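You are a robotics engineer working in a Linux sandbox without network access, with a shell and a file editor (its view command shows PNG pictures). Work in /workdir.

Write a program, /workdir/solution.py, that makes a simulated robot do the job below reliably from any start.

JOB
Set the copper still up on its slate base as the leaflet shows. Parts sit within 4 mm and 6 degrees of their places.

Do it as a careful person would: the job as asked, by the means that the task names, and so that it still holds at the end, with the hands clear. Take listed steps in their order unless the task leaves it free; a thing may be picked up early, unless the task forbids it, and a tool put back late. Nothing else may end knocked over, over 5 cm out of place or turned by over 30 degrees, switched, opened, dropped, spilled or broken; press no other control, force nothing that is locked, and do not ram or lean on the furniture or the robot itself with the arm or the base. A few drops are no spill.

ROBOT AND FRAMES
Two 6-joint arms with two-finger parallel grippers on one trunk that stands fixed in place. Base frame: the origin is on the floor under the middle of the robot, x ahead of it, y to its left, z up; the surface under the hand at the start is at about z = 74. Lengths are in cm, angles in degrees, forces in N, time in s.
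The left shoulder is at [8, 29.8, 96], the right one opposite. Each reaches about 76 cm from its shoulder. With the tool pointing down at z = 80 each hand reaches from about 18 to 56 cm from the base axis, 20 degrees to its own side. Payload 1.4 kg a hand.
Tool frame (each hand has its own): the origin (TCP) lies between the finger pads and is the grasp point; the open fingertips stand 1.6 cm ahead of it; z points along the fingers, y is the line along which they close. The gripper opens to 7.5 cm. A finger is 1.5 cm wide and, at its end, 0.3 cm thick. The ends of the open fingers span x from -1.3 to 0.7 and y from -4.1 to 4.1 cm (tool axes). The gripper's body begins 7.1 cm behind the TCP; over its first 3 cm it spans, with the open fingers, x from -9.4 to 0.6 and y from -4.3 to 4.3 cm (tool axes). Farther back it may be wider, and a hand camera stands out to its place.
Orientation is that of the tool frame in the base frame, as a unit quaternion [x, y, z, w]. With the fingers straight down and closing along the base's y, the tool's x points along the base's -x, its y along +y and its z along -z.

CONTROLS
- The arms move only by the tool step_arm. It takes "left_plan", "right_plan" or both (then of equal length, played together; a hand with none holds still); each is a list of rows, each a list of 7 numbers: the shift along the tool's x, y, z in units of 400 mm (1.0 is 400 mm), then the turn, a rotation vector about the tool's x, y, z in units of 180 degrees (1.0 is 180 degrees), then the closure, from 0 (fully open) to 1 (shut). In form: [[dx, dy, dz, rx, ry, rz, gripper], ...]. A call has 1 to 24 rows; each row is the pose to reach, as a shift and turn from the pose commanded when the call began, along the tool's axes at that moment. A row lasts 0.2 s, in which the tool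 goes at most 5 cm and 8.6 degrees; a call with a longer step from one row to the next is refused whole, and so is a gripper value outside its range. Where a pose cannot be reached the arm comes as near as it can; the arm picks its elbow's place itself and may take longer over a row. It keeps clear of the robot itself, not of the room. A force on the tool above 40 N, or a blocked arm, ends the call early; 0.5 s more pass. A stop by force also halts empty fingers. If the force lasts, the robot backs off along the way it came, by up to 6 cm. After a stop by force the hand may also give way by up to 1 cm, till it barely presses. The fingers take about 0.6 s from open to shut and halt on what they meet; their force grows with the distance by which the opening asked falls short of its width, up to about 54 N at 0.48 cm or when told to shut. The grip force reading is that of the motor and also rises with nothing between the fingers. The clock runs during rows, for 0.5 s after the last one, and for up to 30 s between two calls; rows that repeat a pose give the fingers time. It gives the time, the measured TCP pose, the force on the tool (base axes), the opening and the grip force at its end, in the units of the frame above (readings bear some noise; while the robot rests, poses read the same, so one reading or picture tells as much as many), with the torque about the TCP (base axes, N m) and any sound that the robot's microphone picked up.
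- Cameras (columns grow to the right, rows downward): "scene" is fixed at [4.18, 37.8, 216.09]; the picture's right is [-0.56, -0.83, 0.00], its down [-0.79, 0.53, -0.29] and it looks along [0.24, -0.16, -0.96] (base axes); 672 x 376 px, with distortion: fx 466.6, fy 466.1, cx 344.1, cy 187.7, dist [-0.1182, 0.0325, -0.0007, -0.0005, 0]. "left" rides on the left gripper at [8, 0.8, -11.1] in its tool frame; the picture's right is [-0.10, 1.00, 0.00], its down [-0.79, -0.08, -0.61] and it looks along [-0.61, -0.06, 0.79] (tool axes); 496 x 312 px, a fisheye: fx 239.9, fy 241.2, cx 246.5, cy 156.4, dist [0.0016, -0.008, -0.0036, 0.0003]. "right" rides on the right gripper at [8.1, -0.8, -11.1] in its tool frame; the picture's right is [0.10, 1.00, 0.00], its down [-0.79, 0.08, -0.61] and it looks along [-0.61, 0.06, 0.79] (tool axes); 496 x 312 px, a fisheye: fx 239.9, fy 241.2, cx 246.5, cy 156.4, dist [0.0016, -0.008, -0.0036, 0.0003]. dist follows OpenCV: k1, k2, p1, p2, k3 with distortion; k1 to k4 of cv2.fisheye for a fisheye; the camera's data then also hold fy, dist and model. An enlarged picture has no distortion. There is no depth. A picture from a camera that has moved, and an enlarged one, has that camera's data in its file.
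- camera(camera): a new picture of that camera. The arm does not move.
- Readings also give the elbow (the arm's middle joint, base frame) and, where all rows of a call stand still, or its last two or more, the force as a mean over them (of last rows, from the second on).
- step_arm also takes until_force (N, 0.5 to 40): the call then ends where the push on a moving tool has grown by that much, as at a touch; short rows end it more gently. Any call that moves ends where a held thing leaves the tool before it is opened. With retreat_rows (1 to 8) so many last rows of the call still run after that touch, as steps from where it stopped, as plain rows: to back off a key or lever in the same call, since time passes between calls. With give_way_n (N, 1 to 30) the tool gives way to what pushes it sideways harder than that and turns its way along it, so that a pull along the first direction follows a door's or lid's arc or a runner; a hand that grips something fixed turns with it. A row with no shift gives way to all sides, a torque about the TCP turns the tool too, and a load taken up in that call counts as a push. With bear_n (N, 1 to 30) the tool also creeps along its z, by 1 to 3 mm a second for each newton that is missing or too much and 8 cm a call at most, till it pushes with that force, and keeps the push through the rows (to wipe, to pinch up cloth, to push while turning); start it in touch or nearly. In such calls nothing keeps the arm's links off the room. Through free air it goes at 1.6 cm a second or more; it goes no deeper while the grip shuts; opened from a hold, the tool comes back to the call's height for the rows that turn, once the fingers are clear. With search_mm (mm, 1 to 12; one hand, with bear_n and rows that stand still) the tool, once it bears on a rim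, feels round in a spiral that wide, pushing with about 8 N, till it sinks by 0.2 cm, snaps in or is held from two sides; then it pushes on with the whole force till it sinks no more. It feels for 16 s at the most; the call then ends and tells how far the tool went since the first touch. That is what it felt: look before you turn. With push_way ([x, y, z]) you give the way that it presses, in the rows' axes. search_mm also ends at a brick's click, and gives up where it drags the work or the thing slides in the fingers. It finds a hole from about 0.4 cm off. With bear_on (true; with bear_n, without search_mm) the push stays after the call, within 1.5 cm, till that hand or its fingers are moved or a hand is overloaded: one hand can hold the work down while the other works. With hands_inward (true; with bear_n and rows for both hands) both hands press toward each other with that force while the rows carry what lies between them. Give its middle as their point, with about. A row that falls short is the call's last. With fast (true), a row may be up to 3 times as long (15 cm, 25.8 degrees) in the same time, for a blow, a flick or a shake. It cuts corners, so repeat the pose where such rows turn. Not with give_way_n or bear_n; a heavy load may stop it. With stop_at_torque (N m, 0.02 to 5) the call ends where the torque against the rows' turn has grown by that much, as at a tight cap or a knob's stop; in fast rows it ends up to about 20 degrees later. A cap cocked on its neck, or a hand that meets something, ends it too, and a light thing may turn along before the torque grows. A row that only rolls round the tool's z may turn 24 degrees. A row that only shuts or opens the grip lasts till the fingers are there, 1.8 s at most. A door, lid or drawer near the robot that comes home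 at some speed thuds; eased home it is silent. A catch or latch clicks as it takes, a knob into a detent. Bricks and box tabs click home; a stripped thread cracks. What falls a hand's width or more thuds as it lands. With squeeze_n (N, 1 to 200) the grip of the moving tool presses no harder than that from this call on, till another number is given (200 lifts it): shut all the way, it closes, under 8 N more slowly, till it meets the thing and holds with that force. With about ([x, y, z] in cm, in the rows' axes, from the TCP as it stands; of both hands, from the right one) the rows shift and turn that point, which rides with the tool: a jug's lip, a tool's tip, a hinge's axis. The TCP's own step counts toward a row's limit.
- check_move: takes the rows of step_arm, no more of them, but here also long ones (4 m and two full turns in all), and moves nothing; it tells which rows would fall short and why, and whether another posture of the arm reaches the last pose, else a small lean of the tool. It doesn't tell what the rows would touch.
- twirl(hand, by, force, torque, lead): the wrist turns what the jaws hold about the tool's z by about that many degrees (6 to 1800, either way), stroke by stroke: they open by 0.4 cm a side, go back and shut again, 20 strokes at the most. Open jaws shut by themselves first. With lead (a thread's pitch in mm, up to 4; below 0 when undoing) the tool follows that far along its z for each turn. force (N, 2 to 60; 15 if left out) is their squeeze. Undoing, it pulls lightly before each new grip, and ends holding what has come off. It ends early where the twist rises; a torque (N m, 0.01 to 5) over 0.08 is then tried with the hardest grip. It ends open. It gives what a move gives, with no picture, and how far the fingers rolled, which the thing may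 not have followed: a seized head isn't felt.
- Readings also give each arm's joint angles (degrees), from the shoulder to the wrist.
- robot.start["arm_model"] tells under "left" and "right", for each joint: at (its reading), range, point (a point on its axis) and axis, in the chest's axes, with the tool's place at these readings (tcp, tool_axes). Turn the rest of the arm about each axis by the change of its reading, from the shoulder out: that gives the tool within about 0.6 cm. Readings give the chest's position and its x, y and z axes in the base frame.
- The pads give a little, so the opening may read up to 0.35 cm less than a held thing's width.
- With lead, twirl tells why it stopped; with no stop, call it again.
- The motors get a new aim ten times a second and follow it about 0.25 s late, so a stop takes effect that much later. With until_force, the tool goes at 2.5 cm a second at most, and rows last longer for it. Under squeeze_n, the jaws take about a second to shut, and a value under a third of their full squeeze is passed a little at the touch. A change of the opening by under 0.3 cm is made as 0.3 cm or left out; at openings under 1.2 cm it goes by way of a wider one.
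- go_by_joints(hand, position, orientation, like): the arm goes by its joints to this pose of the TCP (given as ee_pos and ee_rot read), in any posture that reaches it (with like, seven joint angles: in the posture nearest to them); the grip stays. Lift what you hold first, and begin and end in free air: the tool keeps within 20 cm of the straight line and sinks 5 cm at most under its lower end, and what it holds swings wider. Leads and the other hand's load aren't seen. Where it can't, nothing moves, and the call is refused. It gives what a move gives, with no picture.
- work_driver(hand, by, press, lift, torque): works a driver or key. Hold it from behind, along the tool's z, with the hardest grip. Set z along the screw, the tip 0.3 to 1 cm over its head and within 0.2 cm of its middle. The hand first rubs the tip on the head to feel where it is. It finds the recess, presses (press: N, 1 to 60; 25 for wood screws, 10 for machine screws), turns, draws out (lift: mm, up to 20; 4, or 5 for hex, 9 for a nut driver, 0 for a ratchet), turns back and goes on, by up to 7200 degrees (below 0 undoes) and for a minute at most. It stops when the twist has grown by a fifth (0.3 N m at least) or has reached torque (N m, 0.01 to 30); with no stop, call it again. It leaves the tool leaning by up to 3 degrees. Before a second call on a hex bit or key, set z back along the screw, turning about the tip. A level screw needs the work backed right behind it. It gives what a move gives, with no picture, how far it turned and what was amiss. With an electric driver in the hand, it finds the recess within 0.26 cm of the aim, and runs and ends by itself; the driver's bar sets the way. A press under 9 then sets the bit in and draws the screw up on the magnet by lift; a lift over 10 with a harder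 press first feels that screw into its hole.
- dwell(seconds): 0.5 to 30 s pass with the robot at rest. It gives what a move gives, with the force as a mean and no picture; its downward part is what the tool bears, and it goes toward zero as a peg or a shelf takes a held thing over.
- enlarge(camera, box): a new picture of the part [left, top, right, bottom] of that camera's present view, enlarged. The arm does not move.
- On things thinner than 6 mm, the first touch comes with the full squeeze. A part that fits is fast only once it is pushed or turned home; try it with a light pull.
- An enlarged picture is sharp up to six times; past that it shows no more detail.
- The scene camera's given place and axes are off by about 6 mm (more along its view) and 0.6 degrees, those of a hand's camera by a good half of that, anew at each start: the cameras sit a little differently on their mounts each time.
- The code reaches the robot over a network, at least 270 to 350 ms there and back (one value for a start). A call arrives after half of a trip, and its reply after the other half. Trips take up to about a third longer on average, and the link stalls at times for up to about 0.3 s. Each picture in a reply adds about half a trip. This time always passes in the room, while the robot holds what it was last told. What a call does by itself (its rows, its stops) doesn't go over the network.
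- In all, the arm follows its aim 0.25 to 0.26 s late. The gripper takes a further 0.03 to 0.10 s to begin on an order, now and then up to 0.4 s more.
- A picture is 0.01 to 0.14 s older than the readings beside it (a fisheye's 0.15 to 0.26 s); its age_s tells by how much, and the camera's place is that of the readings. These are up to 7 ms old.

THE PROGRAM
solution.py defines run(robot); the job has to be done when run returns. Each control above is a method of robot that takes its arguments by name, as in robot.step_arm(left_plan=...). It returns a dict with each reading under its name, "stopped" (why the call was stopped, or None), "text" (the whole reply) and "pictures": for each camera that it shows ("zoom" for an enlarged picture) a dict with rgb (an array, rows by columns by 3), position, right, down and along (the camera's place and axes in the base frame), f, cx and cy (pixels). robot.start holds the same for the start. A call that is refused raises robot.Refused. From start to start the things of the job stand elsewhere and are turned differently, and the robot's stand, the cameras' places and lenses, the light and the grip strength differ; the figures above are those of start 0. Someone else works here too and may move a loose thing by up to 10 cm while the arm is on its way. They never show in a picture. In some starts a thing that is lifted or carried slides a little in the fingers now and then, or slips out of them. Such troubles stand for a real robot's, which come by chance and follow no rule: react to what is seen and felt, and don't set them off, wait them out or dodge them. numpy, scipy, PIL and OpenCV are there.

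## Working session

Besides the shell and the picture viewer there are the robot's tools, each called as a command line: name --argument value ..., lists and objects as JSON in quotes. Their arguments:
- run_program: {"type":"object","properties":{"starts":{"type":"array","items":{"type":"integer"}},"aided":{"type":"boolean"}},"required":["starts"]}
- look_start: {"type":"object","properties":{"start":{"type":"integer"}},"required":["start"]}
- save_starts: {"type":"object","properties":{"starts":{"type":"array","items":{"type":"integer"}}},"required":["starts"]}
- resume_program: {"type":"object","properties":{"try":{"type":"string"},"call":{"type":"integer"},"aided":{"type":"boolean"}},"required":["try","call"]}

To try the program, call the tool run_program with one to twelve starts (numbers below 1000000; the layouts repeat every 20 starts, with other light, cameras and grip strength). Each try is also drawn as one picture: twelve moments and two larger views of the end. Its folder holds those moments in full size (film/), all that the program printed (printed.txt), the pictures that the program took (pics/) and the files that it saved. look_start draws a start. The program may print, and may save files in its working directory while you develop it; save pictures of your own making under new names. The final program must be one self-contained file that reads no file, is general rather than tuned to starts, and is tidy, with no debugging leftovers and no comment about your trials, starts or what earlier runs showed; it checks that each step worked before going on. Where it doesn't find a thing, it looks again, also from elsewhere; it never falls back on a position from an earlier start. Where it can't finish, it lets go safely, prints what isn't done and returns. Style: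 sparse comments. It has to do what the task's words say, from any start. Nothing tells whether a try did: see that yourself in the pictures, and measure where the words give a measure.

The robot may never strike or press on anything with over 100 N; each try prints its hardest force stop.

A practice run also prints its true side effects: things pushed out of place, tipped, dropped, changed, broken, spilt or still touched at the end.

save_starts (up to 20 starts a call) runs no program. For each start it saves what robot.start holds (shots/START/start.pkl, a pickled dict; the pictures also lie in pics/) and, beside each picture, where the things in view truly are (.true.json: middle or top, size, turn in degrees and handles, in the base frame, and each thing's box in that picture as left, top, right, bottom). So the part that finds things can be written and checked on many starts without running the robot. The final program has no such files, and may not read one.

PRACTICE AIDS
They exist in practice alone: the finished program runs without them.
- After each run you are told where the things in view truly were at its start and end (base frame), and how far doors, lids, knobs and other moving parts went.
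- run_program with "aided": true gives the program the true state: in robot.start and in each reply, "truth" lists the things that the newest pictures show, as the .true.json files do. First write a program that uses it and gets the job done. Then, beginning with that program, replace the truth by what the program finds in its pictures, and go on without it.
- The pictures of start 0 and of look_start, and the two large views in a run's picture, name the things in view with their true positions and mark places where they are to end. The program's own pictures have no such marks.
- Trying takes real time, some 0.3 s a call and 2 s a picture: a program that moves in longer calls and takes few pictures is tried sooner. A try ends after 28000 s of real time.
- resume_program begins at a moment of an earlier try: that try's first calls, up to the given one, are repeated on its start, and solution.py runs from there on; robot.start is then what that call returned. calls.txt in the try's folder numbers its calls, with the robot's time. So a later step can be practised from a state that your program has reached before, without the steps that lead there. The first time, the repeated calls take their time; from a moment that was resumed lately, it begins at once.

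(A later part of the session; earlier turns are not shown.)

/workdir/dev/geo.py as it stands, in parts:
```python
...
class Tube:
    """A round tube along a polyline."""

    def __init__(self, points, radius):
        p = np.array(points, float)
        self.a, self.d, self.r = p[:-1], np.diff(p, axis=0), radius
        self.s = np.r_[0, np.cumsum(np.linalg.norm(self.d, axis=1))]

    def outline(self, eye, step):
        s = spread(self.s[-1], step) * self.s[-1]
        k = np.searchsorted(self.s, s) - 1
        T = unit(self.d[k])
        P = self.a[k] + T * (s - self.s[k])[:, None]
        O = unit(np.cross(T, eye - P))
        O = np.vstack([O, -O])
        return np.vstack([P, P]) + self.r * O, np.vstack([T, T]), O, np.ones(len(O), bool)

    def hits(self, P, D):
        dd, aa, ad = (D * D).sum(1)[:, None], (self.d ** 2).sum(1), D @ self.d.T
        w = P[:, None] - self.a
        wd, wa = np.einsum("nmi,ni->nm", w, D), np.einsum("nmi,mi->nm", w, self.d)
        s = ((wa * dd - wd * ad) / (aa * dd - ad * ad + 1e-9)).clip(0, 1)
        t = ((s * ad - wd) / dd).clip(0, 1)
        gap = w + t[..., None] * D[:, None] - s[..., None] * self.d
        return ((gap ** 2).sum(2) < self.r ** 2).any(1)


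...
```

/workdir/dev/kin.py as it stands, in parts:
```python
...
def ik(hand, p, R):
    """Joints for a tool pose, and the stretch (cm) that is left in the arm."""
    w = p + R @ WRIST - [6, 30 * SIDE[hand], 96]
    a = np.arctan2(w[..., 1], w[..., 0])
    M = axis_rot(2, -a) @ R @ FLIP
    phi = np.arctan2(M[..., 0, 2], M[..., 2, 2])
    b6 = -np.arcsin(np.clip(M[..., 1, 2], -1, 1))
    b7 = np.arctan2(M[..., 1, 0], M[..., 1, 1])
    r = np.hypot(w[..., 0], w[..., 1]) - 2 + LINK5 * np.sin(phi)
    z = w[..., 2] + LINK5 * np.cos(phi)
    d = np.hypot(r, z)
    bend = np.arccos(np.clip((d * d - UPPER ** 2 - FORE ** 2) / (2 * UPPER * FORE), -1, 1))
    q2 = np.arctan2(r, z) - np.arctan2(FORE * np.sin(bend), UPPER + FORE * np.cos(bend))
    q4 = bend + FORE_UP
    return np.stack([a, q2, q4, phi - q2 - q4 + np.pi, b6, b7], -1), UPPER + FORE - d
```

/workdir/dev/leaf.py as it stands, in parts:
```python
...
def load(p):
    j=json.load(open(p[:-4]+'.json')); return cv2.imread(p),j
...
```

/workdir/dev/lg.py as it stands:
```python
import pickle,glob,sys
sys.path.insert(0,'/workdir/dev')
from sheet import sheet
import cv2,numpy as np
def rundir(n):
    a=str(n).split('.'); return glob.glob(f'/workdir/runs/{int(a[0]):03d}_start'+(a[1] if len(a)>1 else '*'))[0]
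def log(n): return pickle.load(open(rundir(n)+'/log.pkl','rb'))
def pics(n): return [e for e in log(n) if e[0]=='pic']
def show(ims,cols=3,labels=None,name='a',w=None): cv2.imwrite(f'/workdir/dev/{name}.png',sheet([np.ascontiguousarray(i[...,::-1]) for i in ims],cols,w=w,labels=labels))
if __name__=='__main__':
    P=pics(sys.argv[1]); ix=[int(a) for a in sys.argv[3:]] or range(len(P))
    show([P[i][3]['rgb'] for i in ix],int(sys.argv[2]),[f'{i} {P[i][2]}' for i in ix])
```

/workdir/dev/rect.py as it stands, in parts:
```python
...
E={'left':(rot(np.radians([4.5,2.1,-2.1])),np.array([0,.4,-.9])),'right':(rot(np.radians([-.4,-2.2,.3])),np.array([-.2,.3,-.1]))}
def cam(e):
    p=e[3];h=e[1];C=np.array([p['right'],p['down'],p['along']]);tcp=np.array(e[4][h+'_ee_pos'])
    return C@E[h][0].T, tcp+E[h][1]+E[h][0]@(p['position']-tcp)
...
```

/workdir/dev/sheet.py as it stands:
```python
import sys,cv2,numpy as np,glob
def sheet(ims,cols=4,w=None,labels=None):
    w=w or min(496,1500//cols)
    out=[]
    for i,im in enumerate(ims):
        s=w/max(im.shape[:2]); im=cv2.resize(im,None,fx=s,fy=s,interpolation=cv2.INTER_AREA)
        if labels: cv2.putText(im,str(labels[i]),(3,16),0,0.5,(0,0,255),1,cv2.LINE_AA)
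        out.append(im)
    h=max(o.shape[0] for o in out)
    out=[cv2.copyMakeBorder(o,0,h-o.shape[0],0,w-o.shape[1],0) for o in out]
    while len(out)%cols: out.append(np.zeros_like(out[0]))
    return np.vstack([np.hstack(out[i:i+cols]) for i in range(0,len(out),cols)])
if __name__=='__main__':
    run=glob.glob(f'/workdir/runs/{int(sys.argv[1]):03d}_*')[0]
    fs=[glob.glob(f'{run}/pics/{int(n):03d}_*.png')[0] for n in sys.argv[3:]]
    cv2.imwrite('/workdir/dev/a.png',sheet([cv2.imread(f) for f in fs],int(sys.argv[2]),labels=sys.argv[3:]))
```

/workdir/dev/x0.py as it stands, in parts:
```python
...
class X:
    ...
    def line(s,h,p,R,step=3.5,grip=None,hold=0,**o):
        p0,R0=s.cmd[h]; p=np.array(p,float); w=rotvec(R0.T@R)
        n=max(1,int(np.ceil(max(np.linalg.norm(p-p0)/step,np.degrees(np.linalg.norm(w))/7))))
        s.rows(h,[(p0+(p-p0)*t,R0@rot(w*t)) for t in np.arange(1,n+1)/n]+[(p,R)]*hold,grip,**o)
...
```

```bash
cd /workdir/dev; python3 - <<'E'
from lg import *
np.set_printoptions(precision=2,suppress=True,linewidth=200,floatmode='fixed',sign=' ')
for s in ('21','42'):
    o=pickle.load(open(rundir('12.'+s)+'/out.pkl','rb'))
    for k in range(0,len(o),10):
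        e=np.array([a[2] for a in o[k:k+10]]); q=np.array([a[3] for a in o[k:k+10]])
        print(s,o[k][0][0],str(o[k][1]).ljust(13),e.mean(0),e.std(0),q.mean(0),q.std(0))
E
rm -f a.png; python3 lg.py 12.0 3 0 1 2 6 7 9 10 11 13
```

```text
21 l (0, 2, 2)     [-0.12 -0.06 -0.11] [ 0.23  0.16  0.28] [-0.08  0.04  0.07  0.18 -0.02  0.30] [ 0.22  0.66  0.50  0.53  0.20  0.24]
21 l (0.7, 6, 2)   [-0.11  0.01 -0.02] [ 0.07  0.10  0.24] [-0.03 -0.22  0.35 -0.10 -0.03 -0.06] [ 0.13  0.35  0.30  0.22  0.11  0.06]
21 l (1.0, 6, 2)   [-0.11  0.01 -0.14] [ 0.12  0.10  0.19] [-0.02 -0.08  0.38 -0.14 -0.03 -0.04] [ 0.11  0.33  0.33  0.14  0.11  0.11]
21 l (1.4, 6, 2)   [-0.11 -0.06 -0.15] [ 0.09  0.10  0.11] [-0.09 -0.01  0.29 -0.09 -0.07 -0.04] [ 0.11  0.16  0.26  0.16  0.08  0.10]
21 l (2, 8, 2)     [-0.11 -0.03 -0.16] [ 0.05  0.08  0.08] [-0.06 -0.07  0.40 -0.20 -0.02 -0.00] [ 0.08  0.16  0.32  0.27  0.06  0.10]
21 l (1.0, 8, 4)   [-0.10 -0.03 -0.19] [ 0.07  0.07  0.06] [-0.07 -0.06  0.48 -0.31 -0.00  0.04] [ 0.09  0.14  0.21  0.14  0.09  0.10]
21 l (1.3, 12, 4)  [-0.08 -0.04 -0.15] [ 0.04  0.07  0.07] [-0.09  0.04  0.21 -0.06  0.06  0.05] [ 0.10  0.08  0.10  0.11  0.09  0.09]
21 r (0, 2, 2)     [-0.06 -0.04  0.14] [ 0.20  0.12  0.26] [ 0.03 -0.36  0.21 -0.02 -0.11 -0.15] [ 0.21  0.61  0.57  0.31  0.09  0.25]
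21 r (0.7, 6, 2)   [-0.01  0.00 -0.09] [ 0.07  0.05  0.16] [-0.02  0.10  0.05 -0.06  0.05 -0.10] [ 0.10  0.33  0.19  0.17  0.10  0.09]
21 r (1.0, 6, 2)   [-0.06 -0.05 -0.05] [ 0.07  0.07  0.13] [-0.07 -0.04  0.19 -0.03  0.12 -0.06] [ 0.09  0.25  0.22  0.19  0.07  0.04]
21 r (1.4, 6, 2)   [-0.07 -0.07 -0.08] [ 0.07  0.06  0.10] [-0.09  0.01  0.17  0.01  0.09 -0.06] [ 0.06  0.19  0.18  0.10  0.10  0.10]
21 r (2, 8, 2)     [-0.04 -0.05 -0.08] [ 0.04  0.04  0.04] [-0.09  0.05  0.10  0.02  0.11 -0.04] [ 0.06  0.12  0.13  0.15  0.08  0.07]
21 r (1.0, 8, 4)   [-0.04 -0.06 -0.07] [ 0.06  0.06  0.10] [-0.09  0.07  0.05  0.08  0.09 -0.03] [ 0.09  0.12  0.15  0.12  0.11  0.08]
21 r (1.3, 12, 4)  [ 0.02 -0.07 -0.04] [ 0.06  0.04  0.11] [-0.15  0.03  0.04 -0.02  0.10  0.01] [ 0.07  0.18  0.19  0.17  0.06  0.08]
42 l (0, 2, 2)     [-0.19  0.04 -0.22] [ 0.27  0.21  0.29] [ 0.06 -0.10  0.50 -0.05 -0.28 -0.01] [ 0.29  0.75  0.63  0.51  0.19  0.25]
42 l (0.7, 6, 2)   [-0.07  0.06 -0.05] [ 0.07  0.11  0.22] [ 0.02 -0.05  0.12  0.10  0.05 -0.02] [ 0.13  0.34  0.25  0.19  0.09  0.07]
42 l (1.0, 6, 2)   [-0.06  0.05 -0.13] [ 0.08  0.10  0.17] [ 0.04  0.12  0.00  0.18 -0.01  0.02] [ 0.12  0.31  0.35  0.17  0.09  0.09]
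42 l (1.4, 6, 2)   [-0.08 -0.02 -0.10] [ 0.10  0.11  0.20] [-0.04  0.03  0.09  0.10 -0.04 -0.06] [ 0.10  0.19  0.39  0.25  0.09  0.07]
42 l (2, 8, 2)     [-0.08 -0.03 -0.13] [ 0.05  0.08  0.08] [-0.09  0.14 -0.02  0.19  0.09  0.08] [ 0.09  0.18  0.29  0.23  0.09  0.09]
42 l (1.0, 8, 4)   [-0.05  0.01 -0.13] [ 0.06  0.06  0.07] [-0.02  0.12  0.03  0.10  0.02 -0.05] [ 0.08  0.07  0.14  0.15  0.12  0.10]
42 l (1.3, 12, 4)  [-0.09  0.04 -0.10] [ 0.07  0.03  0.08] [ 0.01  0.02  0.11  0.11 -0.02 -0.03] [ 0.04  0.15  0.23  0.17  0.12  0.10]
42 r (0, 2, 2)     [ 0.05 -0.11  0.15] [ 0.19  0.12  0.27] [-0.04 -0.20 -0.04  0.09 -0.33 -0.01] [ 0.20  0.52  0.57  0.36  0.07  0.24]
42 r (0.7, 6, 2)   [ 0.02 -0.03 -0.02] [ 0.10  0.05  0.21] [-0.10  0.12 -0.14  0.12  0.08 -0.02] [ 0.10  0.32  0.15  0.11  0.06  0.10]
42 r (1.0, 6, 2)   [-0.01 -0.01 -0.08] [ 0.06  0.06  0.10] [-0.05  0.17 -0.07  0.08  0.08 -0.07] [ 0.07  0.21  0.15  0.12  0.08  0.07]
42 r (1.4, 6, 2)   [-0.05 -0.05 -0.06] [ 0.10  0.07  0.10] [-0.06 -0.03  0.19 -0.04  0.05  0.01] [ 0.13  0.16  0.26  0.16  0.10  0.07]
42 r (2, 8, 2)     [-0.03 -0.05 -0.04] [ 0.05  0.07  0.08] [-0.07  0.06  0.01  0.09  0.07 -0.04] [ 0.11  0.13  0.17  0.20  0.09  0.11]
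42 r (1.0, 8, 4)   [ 0.00 -0.07 -0.05] [ 0.05  0.07  0.10] [-0.14  0.09 -0.01  0.07  0.10  0.05] [ 0.08  0.13  0.18  0.17  0.10  0.12]
42 r (1.3, 12, 4)  [-0.00 -0.07 -0.06] [ 0.05  0.06  0.10] [-0.12  0.08  0.02  0.05  0.08  0.04] [ 0.06  0.13  0.21  0.12  0.06  0.07]
```

View /workdir/dev/a.png

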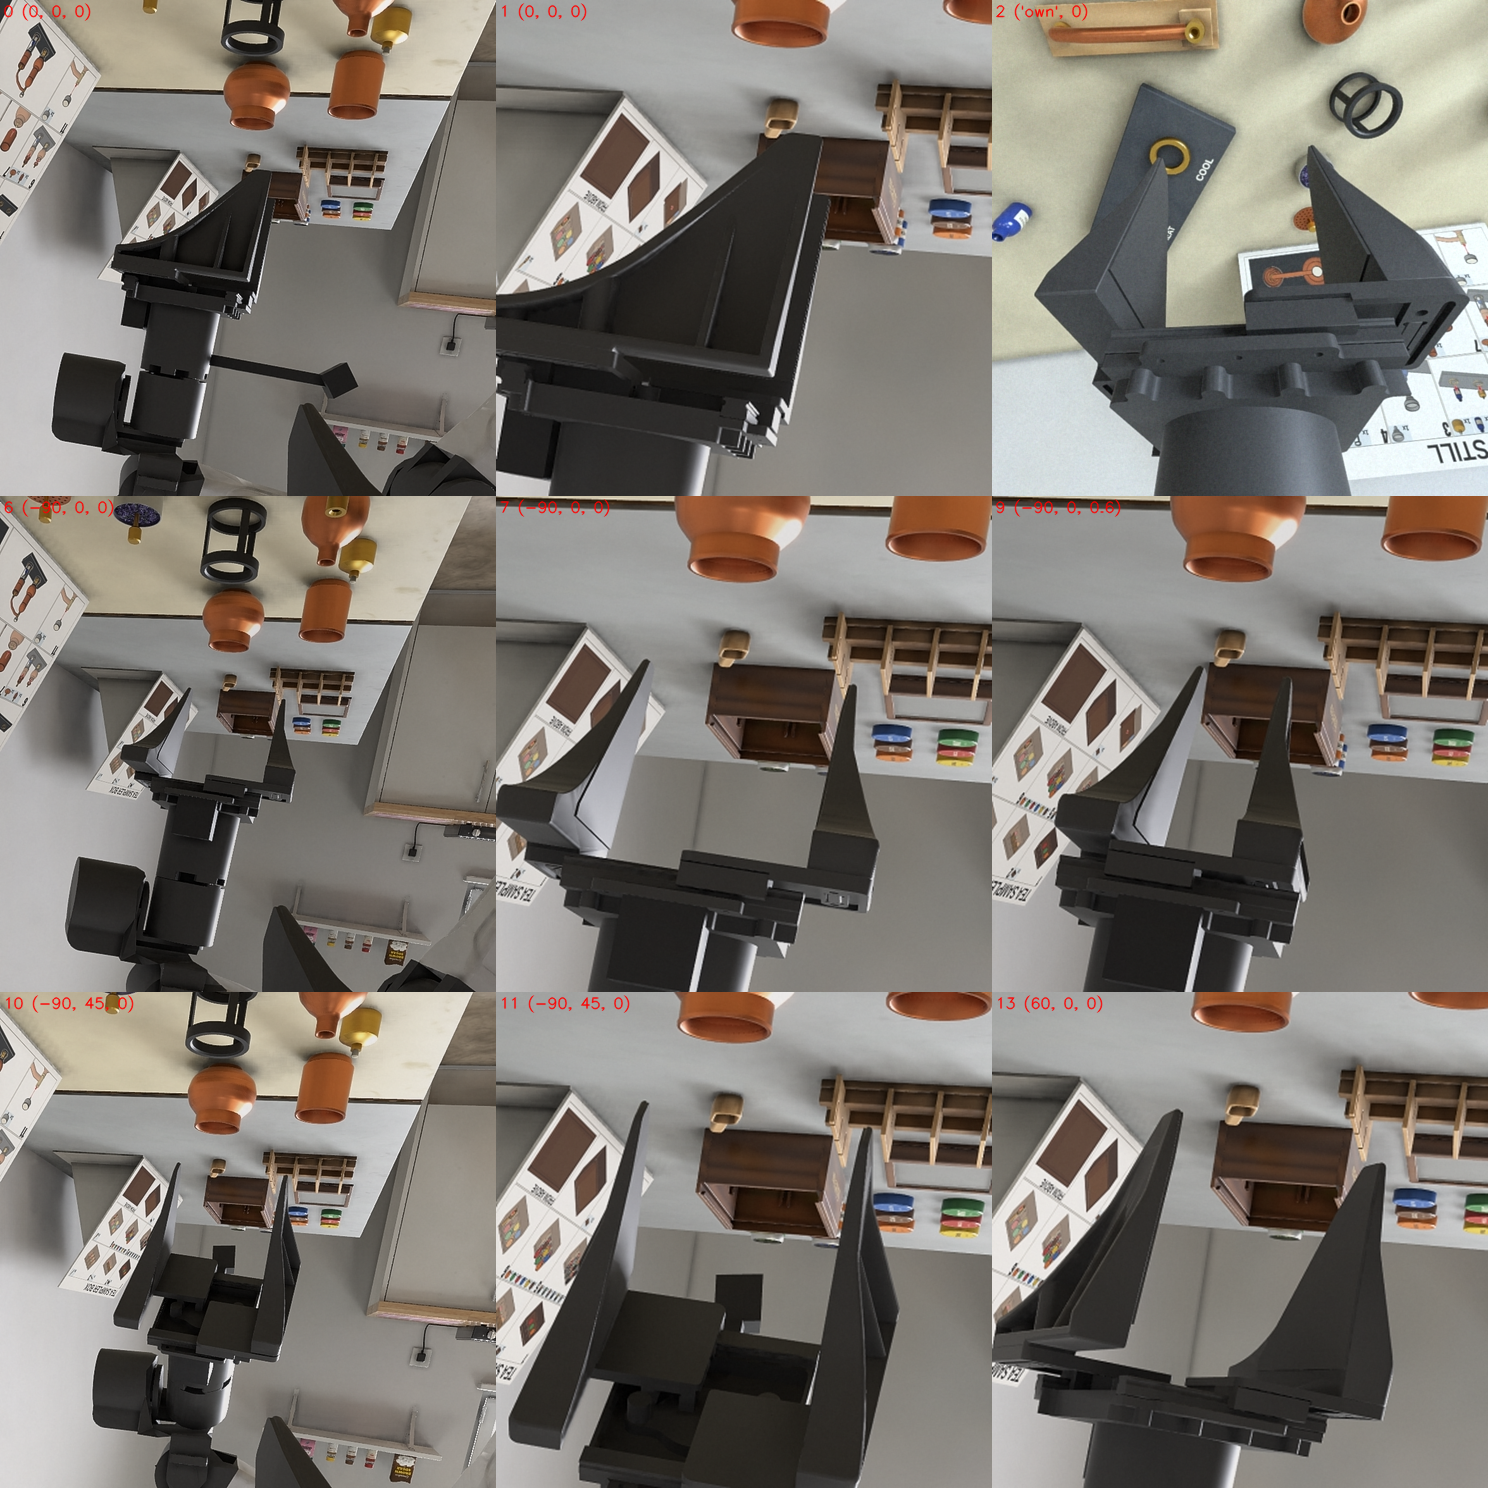

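```bash
cd /workdir/dev; cat > fing.py <<'E'
from lg import *
from geo import *
from scipy.optimize import least_squares
P=pics('12.0')
def pose(e,h): return np.array(e[4][h+'_ee_pos']), Rotation.from_quat(e[4][h+'_ee_rot']).as_matrix()
from rect import cam,E
def toolcam(e):
    C,o=cam(e); p,R=pose(e,'left'); p=p+E['left'][1]; R=E['left'][0]@R
    return C@R, R.T@(o-p)
def rect(e,org,u,v,W,H,px):
    C,o=toolcam(e);p=e[3]
    a,b=np.meshgrid(np.arange(int((W[1]-W[0])*px))/px+W[0],np.arange(int((H[1]-H[0])*px))/px+H[0])
    X=(np.array(org)+a[...,None]*np.array(u)+b[...,None]*np.array(v)-o)@C.T
    im=cv2.remap(p['rgb'],(X[...,0]/X[...,2]*p['f']+p['cx']).astype('f4'),(X[...,1]/X[...,2]*p['f']+p['cy']).astype('f4'),cv2.INTER_CUBIC)
    im=(255*(im/255)**.55).astype('u1'); g=im.copy()
    for k in range(-40,40):
        c=(255,0,0) if k%5==0 else (0,255,255)
        cv2.line(g,(int((k-W[0])*px),0),(int((k-W[0])*px),9999),c,1); cv2.line(g,(0,int((k-H[0])*px)),(9999,int((k-H[0])*px)),c,1)
    im=cv2.addWeighted(im,.7,g,.3,0)
    for k in range(-40,40,5):
        cv2.putText(im,str(k),(0,int((k-H[0])*px)+4),0,.5,(255,0,0));cv2.putText(im,str(k),(int((k-W[0])*px),12),0,.5,(255,0,0))
    print(o); return im
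a=rect(P[1],[0,-3.75,0],[1,0,0],[0,0,1],(-11,4),(-11,4),50)
b=rect(P[0],[0,0,0],[1,0,0],[0,0,1],(-17,13),(-26,4),25)
c=rect(P[7],[0,0,0],[0,1,0],[0,0,1],(-7.5,7.5),(-11,4),50)
d=rect(P[6],[-4.4,0,0],[0,1,0],[0,0,1],(-15,15),(-26,4),25)
cv2.imwrite('a.png',np.vstack([np.hstack([a,b]),np.hstack([c,d])])[...,::-1])
E
rm -f a.png; python3 fing.py
```

```text
[  5.82812176 -52.91181269 -13.05569236]
[  5.82765693 -52.92176121 -13.05659282]
[-52.50762289  -7.16205515 -13.76271992]
[-52.50762289  -7.16205515 -13.76271992]
```

View /workdir/dev/a.png

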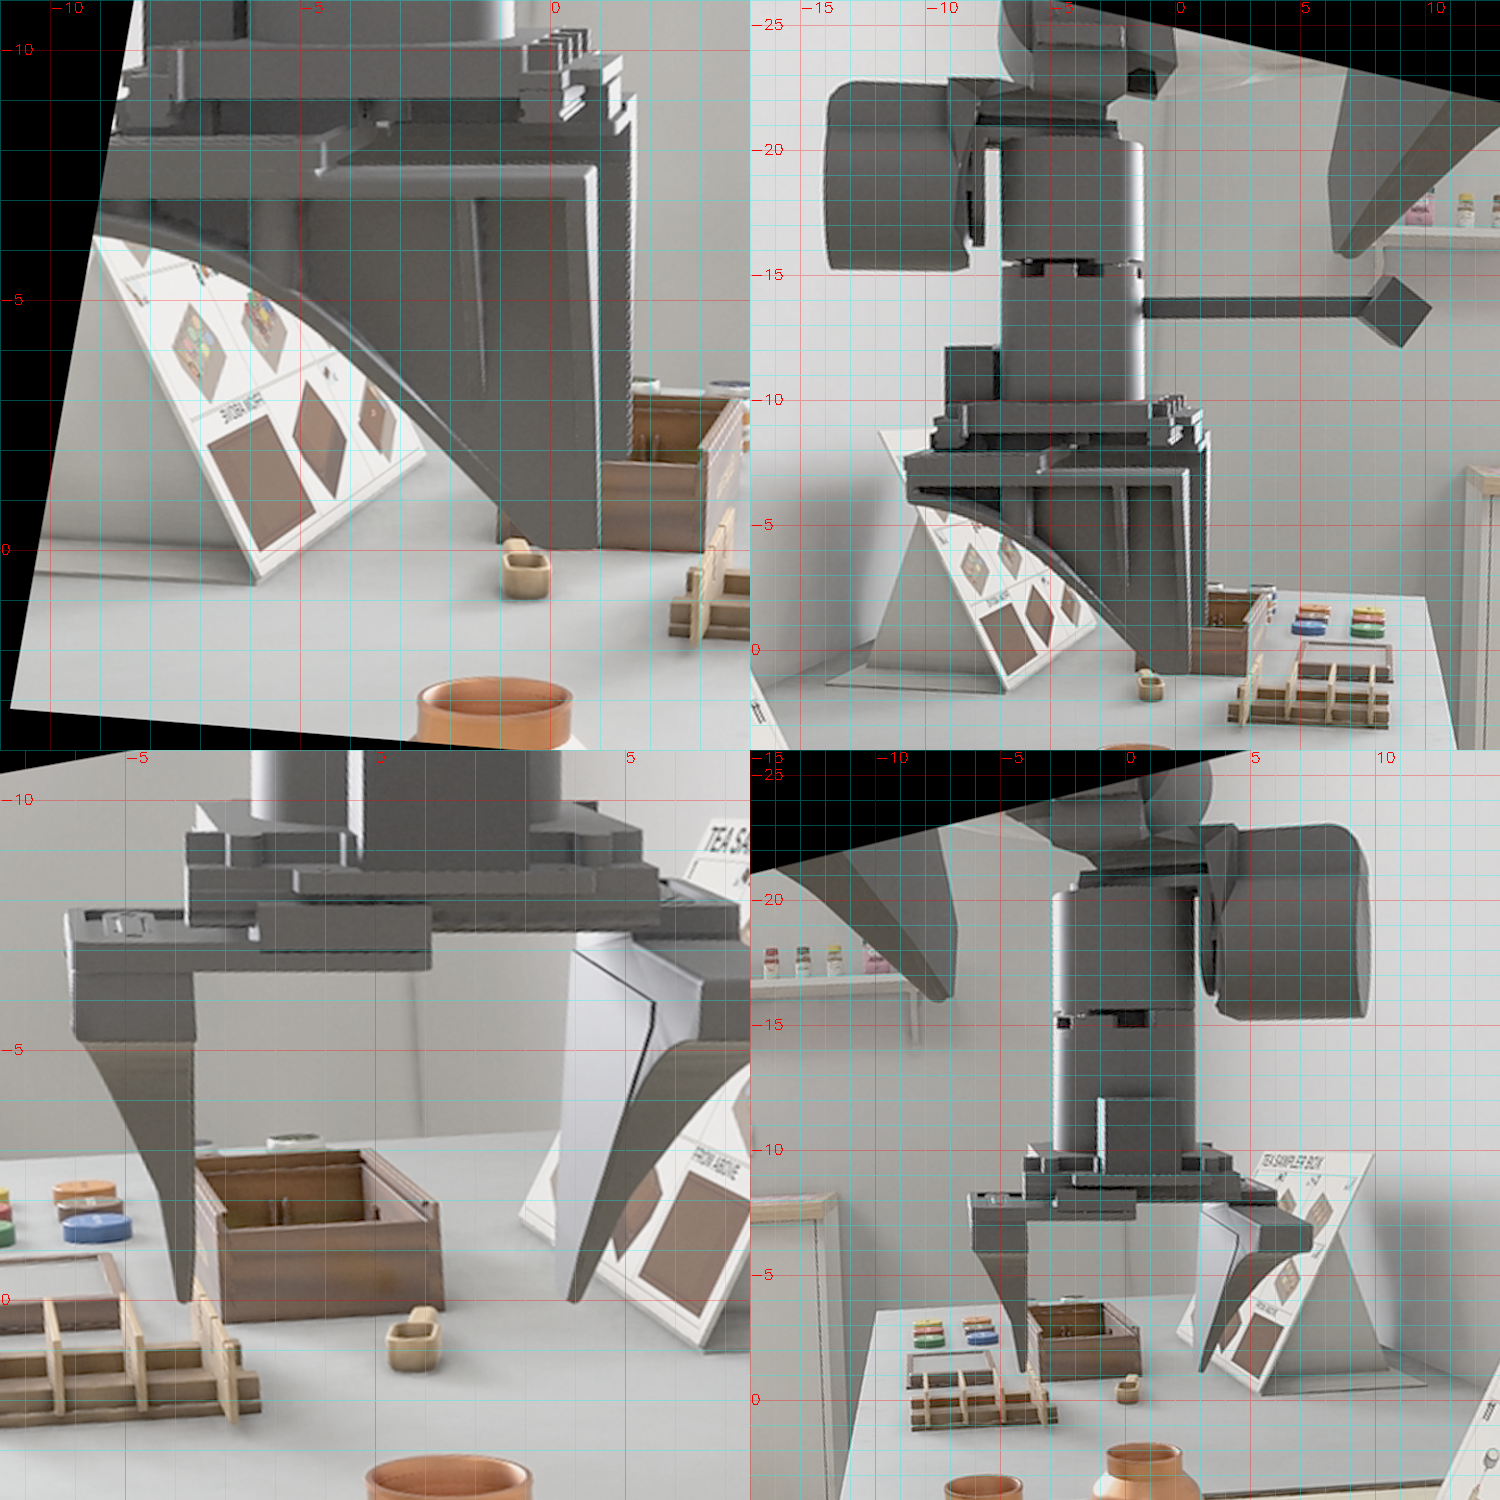

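```bash
mkdir -p /workdir/src; cd /workdir/src; cat > a_kin.py <<'E'
"""Sets up the copper still: finds the parts by their outlines and seats each under camera guidance."""
from functools import lru_cache

import cv2
import numpy as np
from scipy.spatial import ConvexHull
from scipy.spatial.transform import Rotation

cv2.setNumThreads(1)
rad = np.radians
norm = np.linalg.norm
UP = np.array([0.0, 0.0, 1.0])
TABLE = 74.0


# ---------------------------------------------------------------- poses (4 x 4, cm)

def unit(v):
    v = np.asarray(v, float)
    return v / np.maximum(norm(v, axis=-1, keepdims=True), 1e-12)


def shift(v):
    v = np.asarray(v, float)
    T = np.zeros(v.shape[:-1] + (4, 4)) + np.eye(4)
    T[..., :3, 3] = v
    return T


def turn(axis, angle):
    T = shift(np.zeros(np.shape(angle) + (3,)))
    j, k = (axis + 1) % 3, (axis + 2) % 3
    T[..., j, j] = T[..., k, k] = np.cos(angle)
    T[..., k, j] = np.sin(angle)
    T[..., j, k] = -np.sin(angle)
    return T


def pose(R, p):
    T = shift(p)
    T[..., :3, :3] = R
    return T


def inv(T):
    R = np.swapaxes(T[..., :3, :3], -1, -2)
    return pose(R, -(R @ T[..., :3, 3:])[..., 0])


def apply(T, points):
    return np.asarray(points, float) @ np.swapaxes(T[..., :3, :3], -1, -2) + (T[..., None, :3, 3] if T.ndim > 2 else T[:3, 3])


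def nudge(T, twist):
    """T turned about its own origin by twist[:3] and shifted by twist[3:], both in the outer axes."""
    twist = np.asarray(twist, float)
    return pose(Rotation.from_rotvec(twist[..., :3]).as_matrix() @ T[..., :3, :3], T[..., :3, 3] + twist[..., 3:])


def gap(A, B):
    """The twist that nudges A onto B."""
    R = B[..., :3, :3] @ np.swapaxes(A[..., :3, :3], -1, -2)
    return np.concatenate([Rotation.from_matrix(R).as_rotvec(), B[..., :3, 3] - A[..., :3, 3]], -1)


def angle(a, b):
    return np.degrees(np.arccos(np.clip((unit(a) * unit(b)).sum(-1), -1, 1)))


# ---------------------------------------------------------------- arm kinematics

SIDE = {"left": 1.0, "right": -1.0}
UPPER, FORE, FORE_UP, LINK = 26.4, np.hypot(24.5, 6.0), np.arctan2(6.0, 24.5), 7.4
WRIST = np.array([-4.4, 0.0, -16.63])
FLIP = np.diag([-1.0, 1.0, -1.0, 1.0])
Q_LO = rad([-140, -88, 14, -88, -88, -118])
Q_HI = rad([140, 118, 175, 88, 88, 118])


def aim(heading, tilt):
    """The tool leaning by tilt from straight down toward heading, its fingers closing level."""
    return turn(2, heading) @ turn(1, -np.asarray(tilt, float)) @ FLIP


def links(side, q):
    """Shoulder, elbow and the two wrist joints, and the pitch of the link between these."""
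    a, q2, q4, q5 = np.moveaxis(q, -1, 0)[:4]
    fore = q2 + q4 - np.pi / 2
    pitch = fore + q5 - np.pi / 2
    r = np.cumsum([2 + 0 * a, UPPER * np.sin(q2), FORE * np.cos(FORE_UP - fore), -LINK * np.sin(pitch)], 0)
    z = np.cumsum([96 + 0 * a, UPPER * np.cos(q2), FORE * np.sin(FORE_UP - fore), -LINK * np.cos(pitch)], 0)
    return np.stack([6 + r * np.cos(a), 30 * side + r * np.sin(a), z], -1), pitch


def fk(side, q):
    points, pitch = links(side, q)
    R = turn(2, q[..., 0]) @ turn(1, pitch) @ turn(0, q[..., 4]) @ turn(2, q[..., 5]) @ FLIP
    return shift(points[3]) @ R @ shift(-WRIST)


def ik(side, T):
    """Joints for a tool pose, and the stretch (cm) that is left in the arm."""
    w = T[..., :3, 3] + T[..., :3, :3] @ WRIST - [6, 30 * side, 96]
    a = np.arctan2(w[..., 1], w[..., 0])
    M = turn(2, -a) @ T @ FLIP
    pitch = np.arctan2(M[..., 0, 2], M[..., 2, 2])
    r = np.hypot(w[..., 0], w[..., 1]) - 2 + LINK * np.sin(pitch)
    z = w[..., 2] + LINK * np.cos(pitch)
    d = np.hypot(r, z)
    bend = np.arccos(np.clip((d * d - UPPER ** 2 - FORE ** 2) / (2 * UPPER * FORE), -1, 1))
    q2 = np.arctan2(r, z) - np.arctan2(FORE * np.sin(bend), UPPER + FORE * np.cos(bend))
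    q4 = bend + FORE_UP
    return np.stack([a, q2, q4, pitch - q2 - q4 + np.pi, -np.arcsin(np.clip(M[..., 1, 2], -1, 1)),
                     np.arctan2(M[..., 1, 0], M[..., 1, 1])], -1), UPPER + FORE - d
E
cat > b_solids.py <<'E'
from a_kin import *  # dev


# ---------------------------------------------------------------- solids
# outline() lists points on the edges seen from an eye, each as place, tangent and outward direction.
# hits() tells which of the rays from P to P + D pass through the solid.

def spread(lengths, step):
    """Even samples along several stretches: the index of each sample's stretch, and its fraction of it."""
    n = (np.asarray(lengths) / step + 0.6).astype(int)
    k = np.repeat(np.arange(len(n)), n)
    return k, (np.arange(len(k)) - (np.cumsum(n) - n)[k] + 0.5) / n[k]


class Lathe:
    """Turned about z; the closed profile of radii and heights runs anticlockwise."""

    def __init__(self, *profile, at=(0, 0, 0)):
        self.at = np.array(at, float)
        self.p = np.reshape(profile, (-1, 2)).astype(float)
        self.d = np.roll(self.p, -1, 0) - self.p
        self.n = unit(self.d[:, ::-1] * [1, -1])
        self.n[np.abs(self.n[:, 0]) < 1e-4, 0] = 1e-4
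        self.c = (self.n * self.p).sum(1)
        a = np.arange(16)[:, None] * np.pi / 8
        r, z = self.p.T
        self.corners = np.stack([r * np.cos(a), r * np.sin(a), z + 0 * a], -1).reshape(-1, 3) + self.at

    def outline(self, eye, step):
        eye = eye - self.at
        rho = max(np.hypot(*eye[:2]), 1e-6)
        k, t = spread(2 * np.pi * self.p[:, 0], step)
        a, p, m, n = 2 * np.pi * t, self.p[k], self.n[k - 1], self.n[k]
        sight = np.column_stack([rho * np.cos(a), eye[2] + 0 * a]) - p
        front = 1 * ((m * sight).sum(1) > 0) + ((n * sight).sum(1) > 0)
        keep = np.where(front == 1, m[:, 0] * n[:, 1] > m[:, 1] * n[:, 0], (front == 2) & ((m * n).sum(1) < 0.8))
        circles = np.column_stack([a, p, 0 * p, unit(m + n), 1 + 0 * a])[keep]
        cos = (self.c - self.n[:, 1] * eye[2]) / (self.n[:, 0] * rho)
        k, t = spread(norm(self.d, axis=1) * (np.abs(cos) < 1) * (self.n[:, 0] > 0), step)
        sides = np.column_stack([np.arccos(cos[k]), self.p[k] + t[:, None] * self.d[k], unit(self.d[k]), self.n[k], 0 * t])
        a, r, z, tr, tz, nr, nz, level = np.vstack([circles, sides, sides * ([-1] + 7 * [1])]).T
        a = a + np.arctan2(eye[1], eye[0])
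        c, s = np.cos(a), np.sin(a)
        return np.column_stack([np.column_stack([r * c, r * s, z]) + self.at,
                                tr * c - level * s, tr * s + level * c, tz, nr * c, nr * s, nz])

    def hits(self, P, D):
        P = P - self.at
        nr, nz = self.n[:, :1], self.n[:, 1:]
        e, g = self.c[:, None] - nz * P[:, 2], nz * D[:, 2]
        pp, pd, dd = (P[:, :2] ** 2).sum(1), (P[:, :2] * D[:, :2]).sum(1), (D[:, :2] ** 2).sum(1)
        A, B, C = nr ** 2 * dd - g * g + 1e-14, nr ** 2 * pd + e * g, nr ** 2 * pp - e * e
        disc = B * B - A * C
        t = (-B + np.sqrt(np.maximum(disc, 0)) * np.array([1, -1])[:, None, None]) / A
        r = np.sqrt(np.maximum(pp + t * (2 * pd + t * dd), 0)) - self.p[:, :1]
        z = P[:, 2] + t * D[:, 2] - self.p[:, 1:]
        s = r * self.d[:, :1] + z * self.d[:, 1:]
        ok = (disc > 0) & (t > 0) & (t < 1) & (s >= 0) & (s <= (self.d ** 2).sum(1)[:, None])
        return (ok & (np.abs(r * nr + z * nz) < 0.01)).any((0, 1))


class Hull:
    """The convex solid around some corners."""

    def __init__(self, corners):
        self.corners = np.array(corners, float)
        hull = ConvexHull(self.corners)
        normals = hull.equations[:, :3]
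        self.planes = np.unique(hull.equations.round(6), axis=0)
        self.a, self.b, self.m, self.n = np.swapaxes(
            [(*self.corners[np.delete(hull.simplices[i], k)], normals[i], normals[j])
             for i, near in enumerate(hull.neighbors) for k, j in enumerate(near)
             if i < j and normals[i] @ normals[j] < 0.999], 0, 1)

    def outline(self, eye, step):
        front = 1 * ((self.m * (eye - self.a)).sum(1) > 0) + ((self.n * (eye - self.a)).sum(1) > 0)
        keep = (front == 1) | ((front == 2) & ((self.m * self.n).sum(1) < 0.8))
        d = self.b - self.a
        k, t = spread(norm(d, axis=1) * keep, step)
        return np.hstack([self.a[k] + t[:, None] * d[k], unit(d)[k], unit(self.m + self.n)[k]])

    def hits(self, P, D):
        rate = D @ self.planes[:, :3].T + 1e-12
        t = -(P @ self.planes[:, :3].T + self.planes[:, 3]) / rate
        return np.where(rate < 0, t, 0).max(1).clip(0) < np.where(rate > 0, t, 1).min(1).clip(None, 1)


class Tube:
    """A round tube along a polyline."""

    def __init__(self, points, radius):
        p = np.array(points, float).reshape(-1, 3)
        self.a, self.d, self.r = p[:-1], np.diff(p, axis=0), radius
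        self.s = np.r_[0, np.cumsum(norm(self.d, axis=1))]
        self.corners = (p[:, None] + radius * np.vstack([np.eye(3), -np.eye(3)])).reshape(-1, 3)

    def outline(self, eye, step):
        s = spread(self.s[-1:], step)[1] * self.s[-1]
        k = np.searchsorted(self.s, s) - 1
        T = unit(self.d[k])
        P = self.a[k] + T * (s - self.s[k])[:, None]
        out = unit(np.cross(T, eye - P))
        return np.vstack([np.hstack([P + self.r * o, T, o]) for o in (out, -out)])

    def hits(self, P, D):
        dd, aa, ad = (D * D).sum(1)[:, None], (self.d ** 2).sum(1), D @ self.d.T
        wd = (P * D).sum(1)[:, None] - D @ self.a.T
        wa = P @ self.d.T - (self.a * self.d).sum(1)
        ww = (P * P).sum(1)[:, None] - 2 * P @ self.a.T + (self.a ** 2).sum(1)
        s = ((wa * dd - wd * ad) / (aa * dd - ad * ad + 1e-9)).clip(0, 1)
        t = ((s * ad - wd) / dd).clip(0, 1)
        return (ww + t * t * dd + s * s * aa + 2 * (t * wd - s * wa - s * t * ad) < self.r ** 2).any(1)


def box(x, y, z, yaw=0.0):
    return Hull(apply(turn(2, rad(yaw)), [[a, b, c] for a in x for b in y for c in z]))


class Shape:
    """Some solids that move as one."""

    def __init__(self, *solids):
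        self.solids = solids
        self.corners = np.vstack([s.corners for s in solids])
        self.low, self.high = self.corners.min(0), self.corners.max(0)
        self.middle = (self.low + self.high) / 2
        self.radius = norm(self.corners - self.middle, axis=1).max()

    def hides(self, points, eye):
        D = eye - points
        t = (((self.middle - points) * D).sum(1) / (D * D).sum(1)).clip(0, 1)
        hidden = norm(points + t[:, None] * D - self.middle, axis=1) < self.radius
        if hidden.any():
            hidden[hidden] = np.any([s.hits(points[hidden], D[hidden]) for s in self.solids], 0)
        return hidden

    def outline(self, eye, step):
        rows = np.vstack([s.outline(eye, step) for s in self.solids])
        return rows[~self.hides(rows[:, :3] + 0.03 * rows[:, 6:], eye)]
E
cd ../dev; rm -f a.png; python3 - <<'E'
from lg import *
Q=pics(7)
ims=[cv2.resize(Q[i][3]['rgb'][::-1,::-1],None,fx=1,fy=1) for i in (18,19,20,21,23,24,38,39,41)]
show(ims,3)
E
```

```text
(no output)
```

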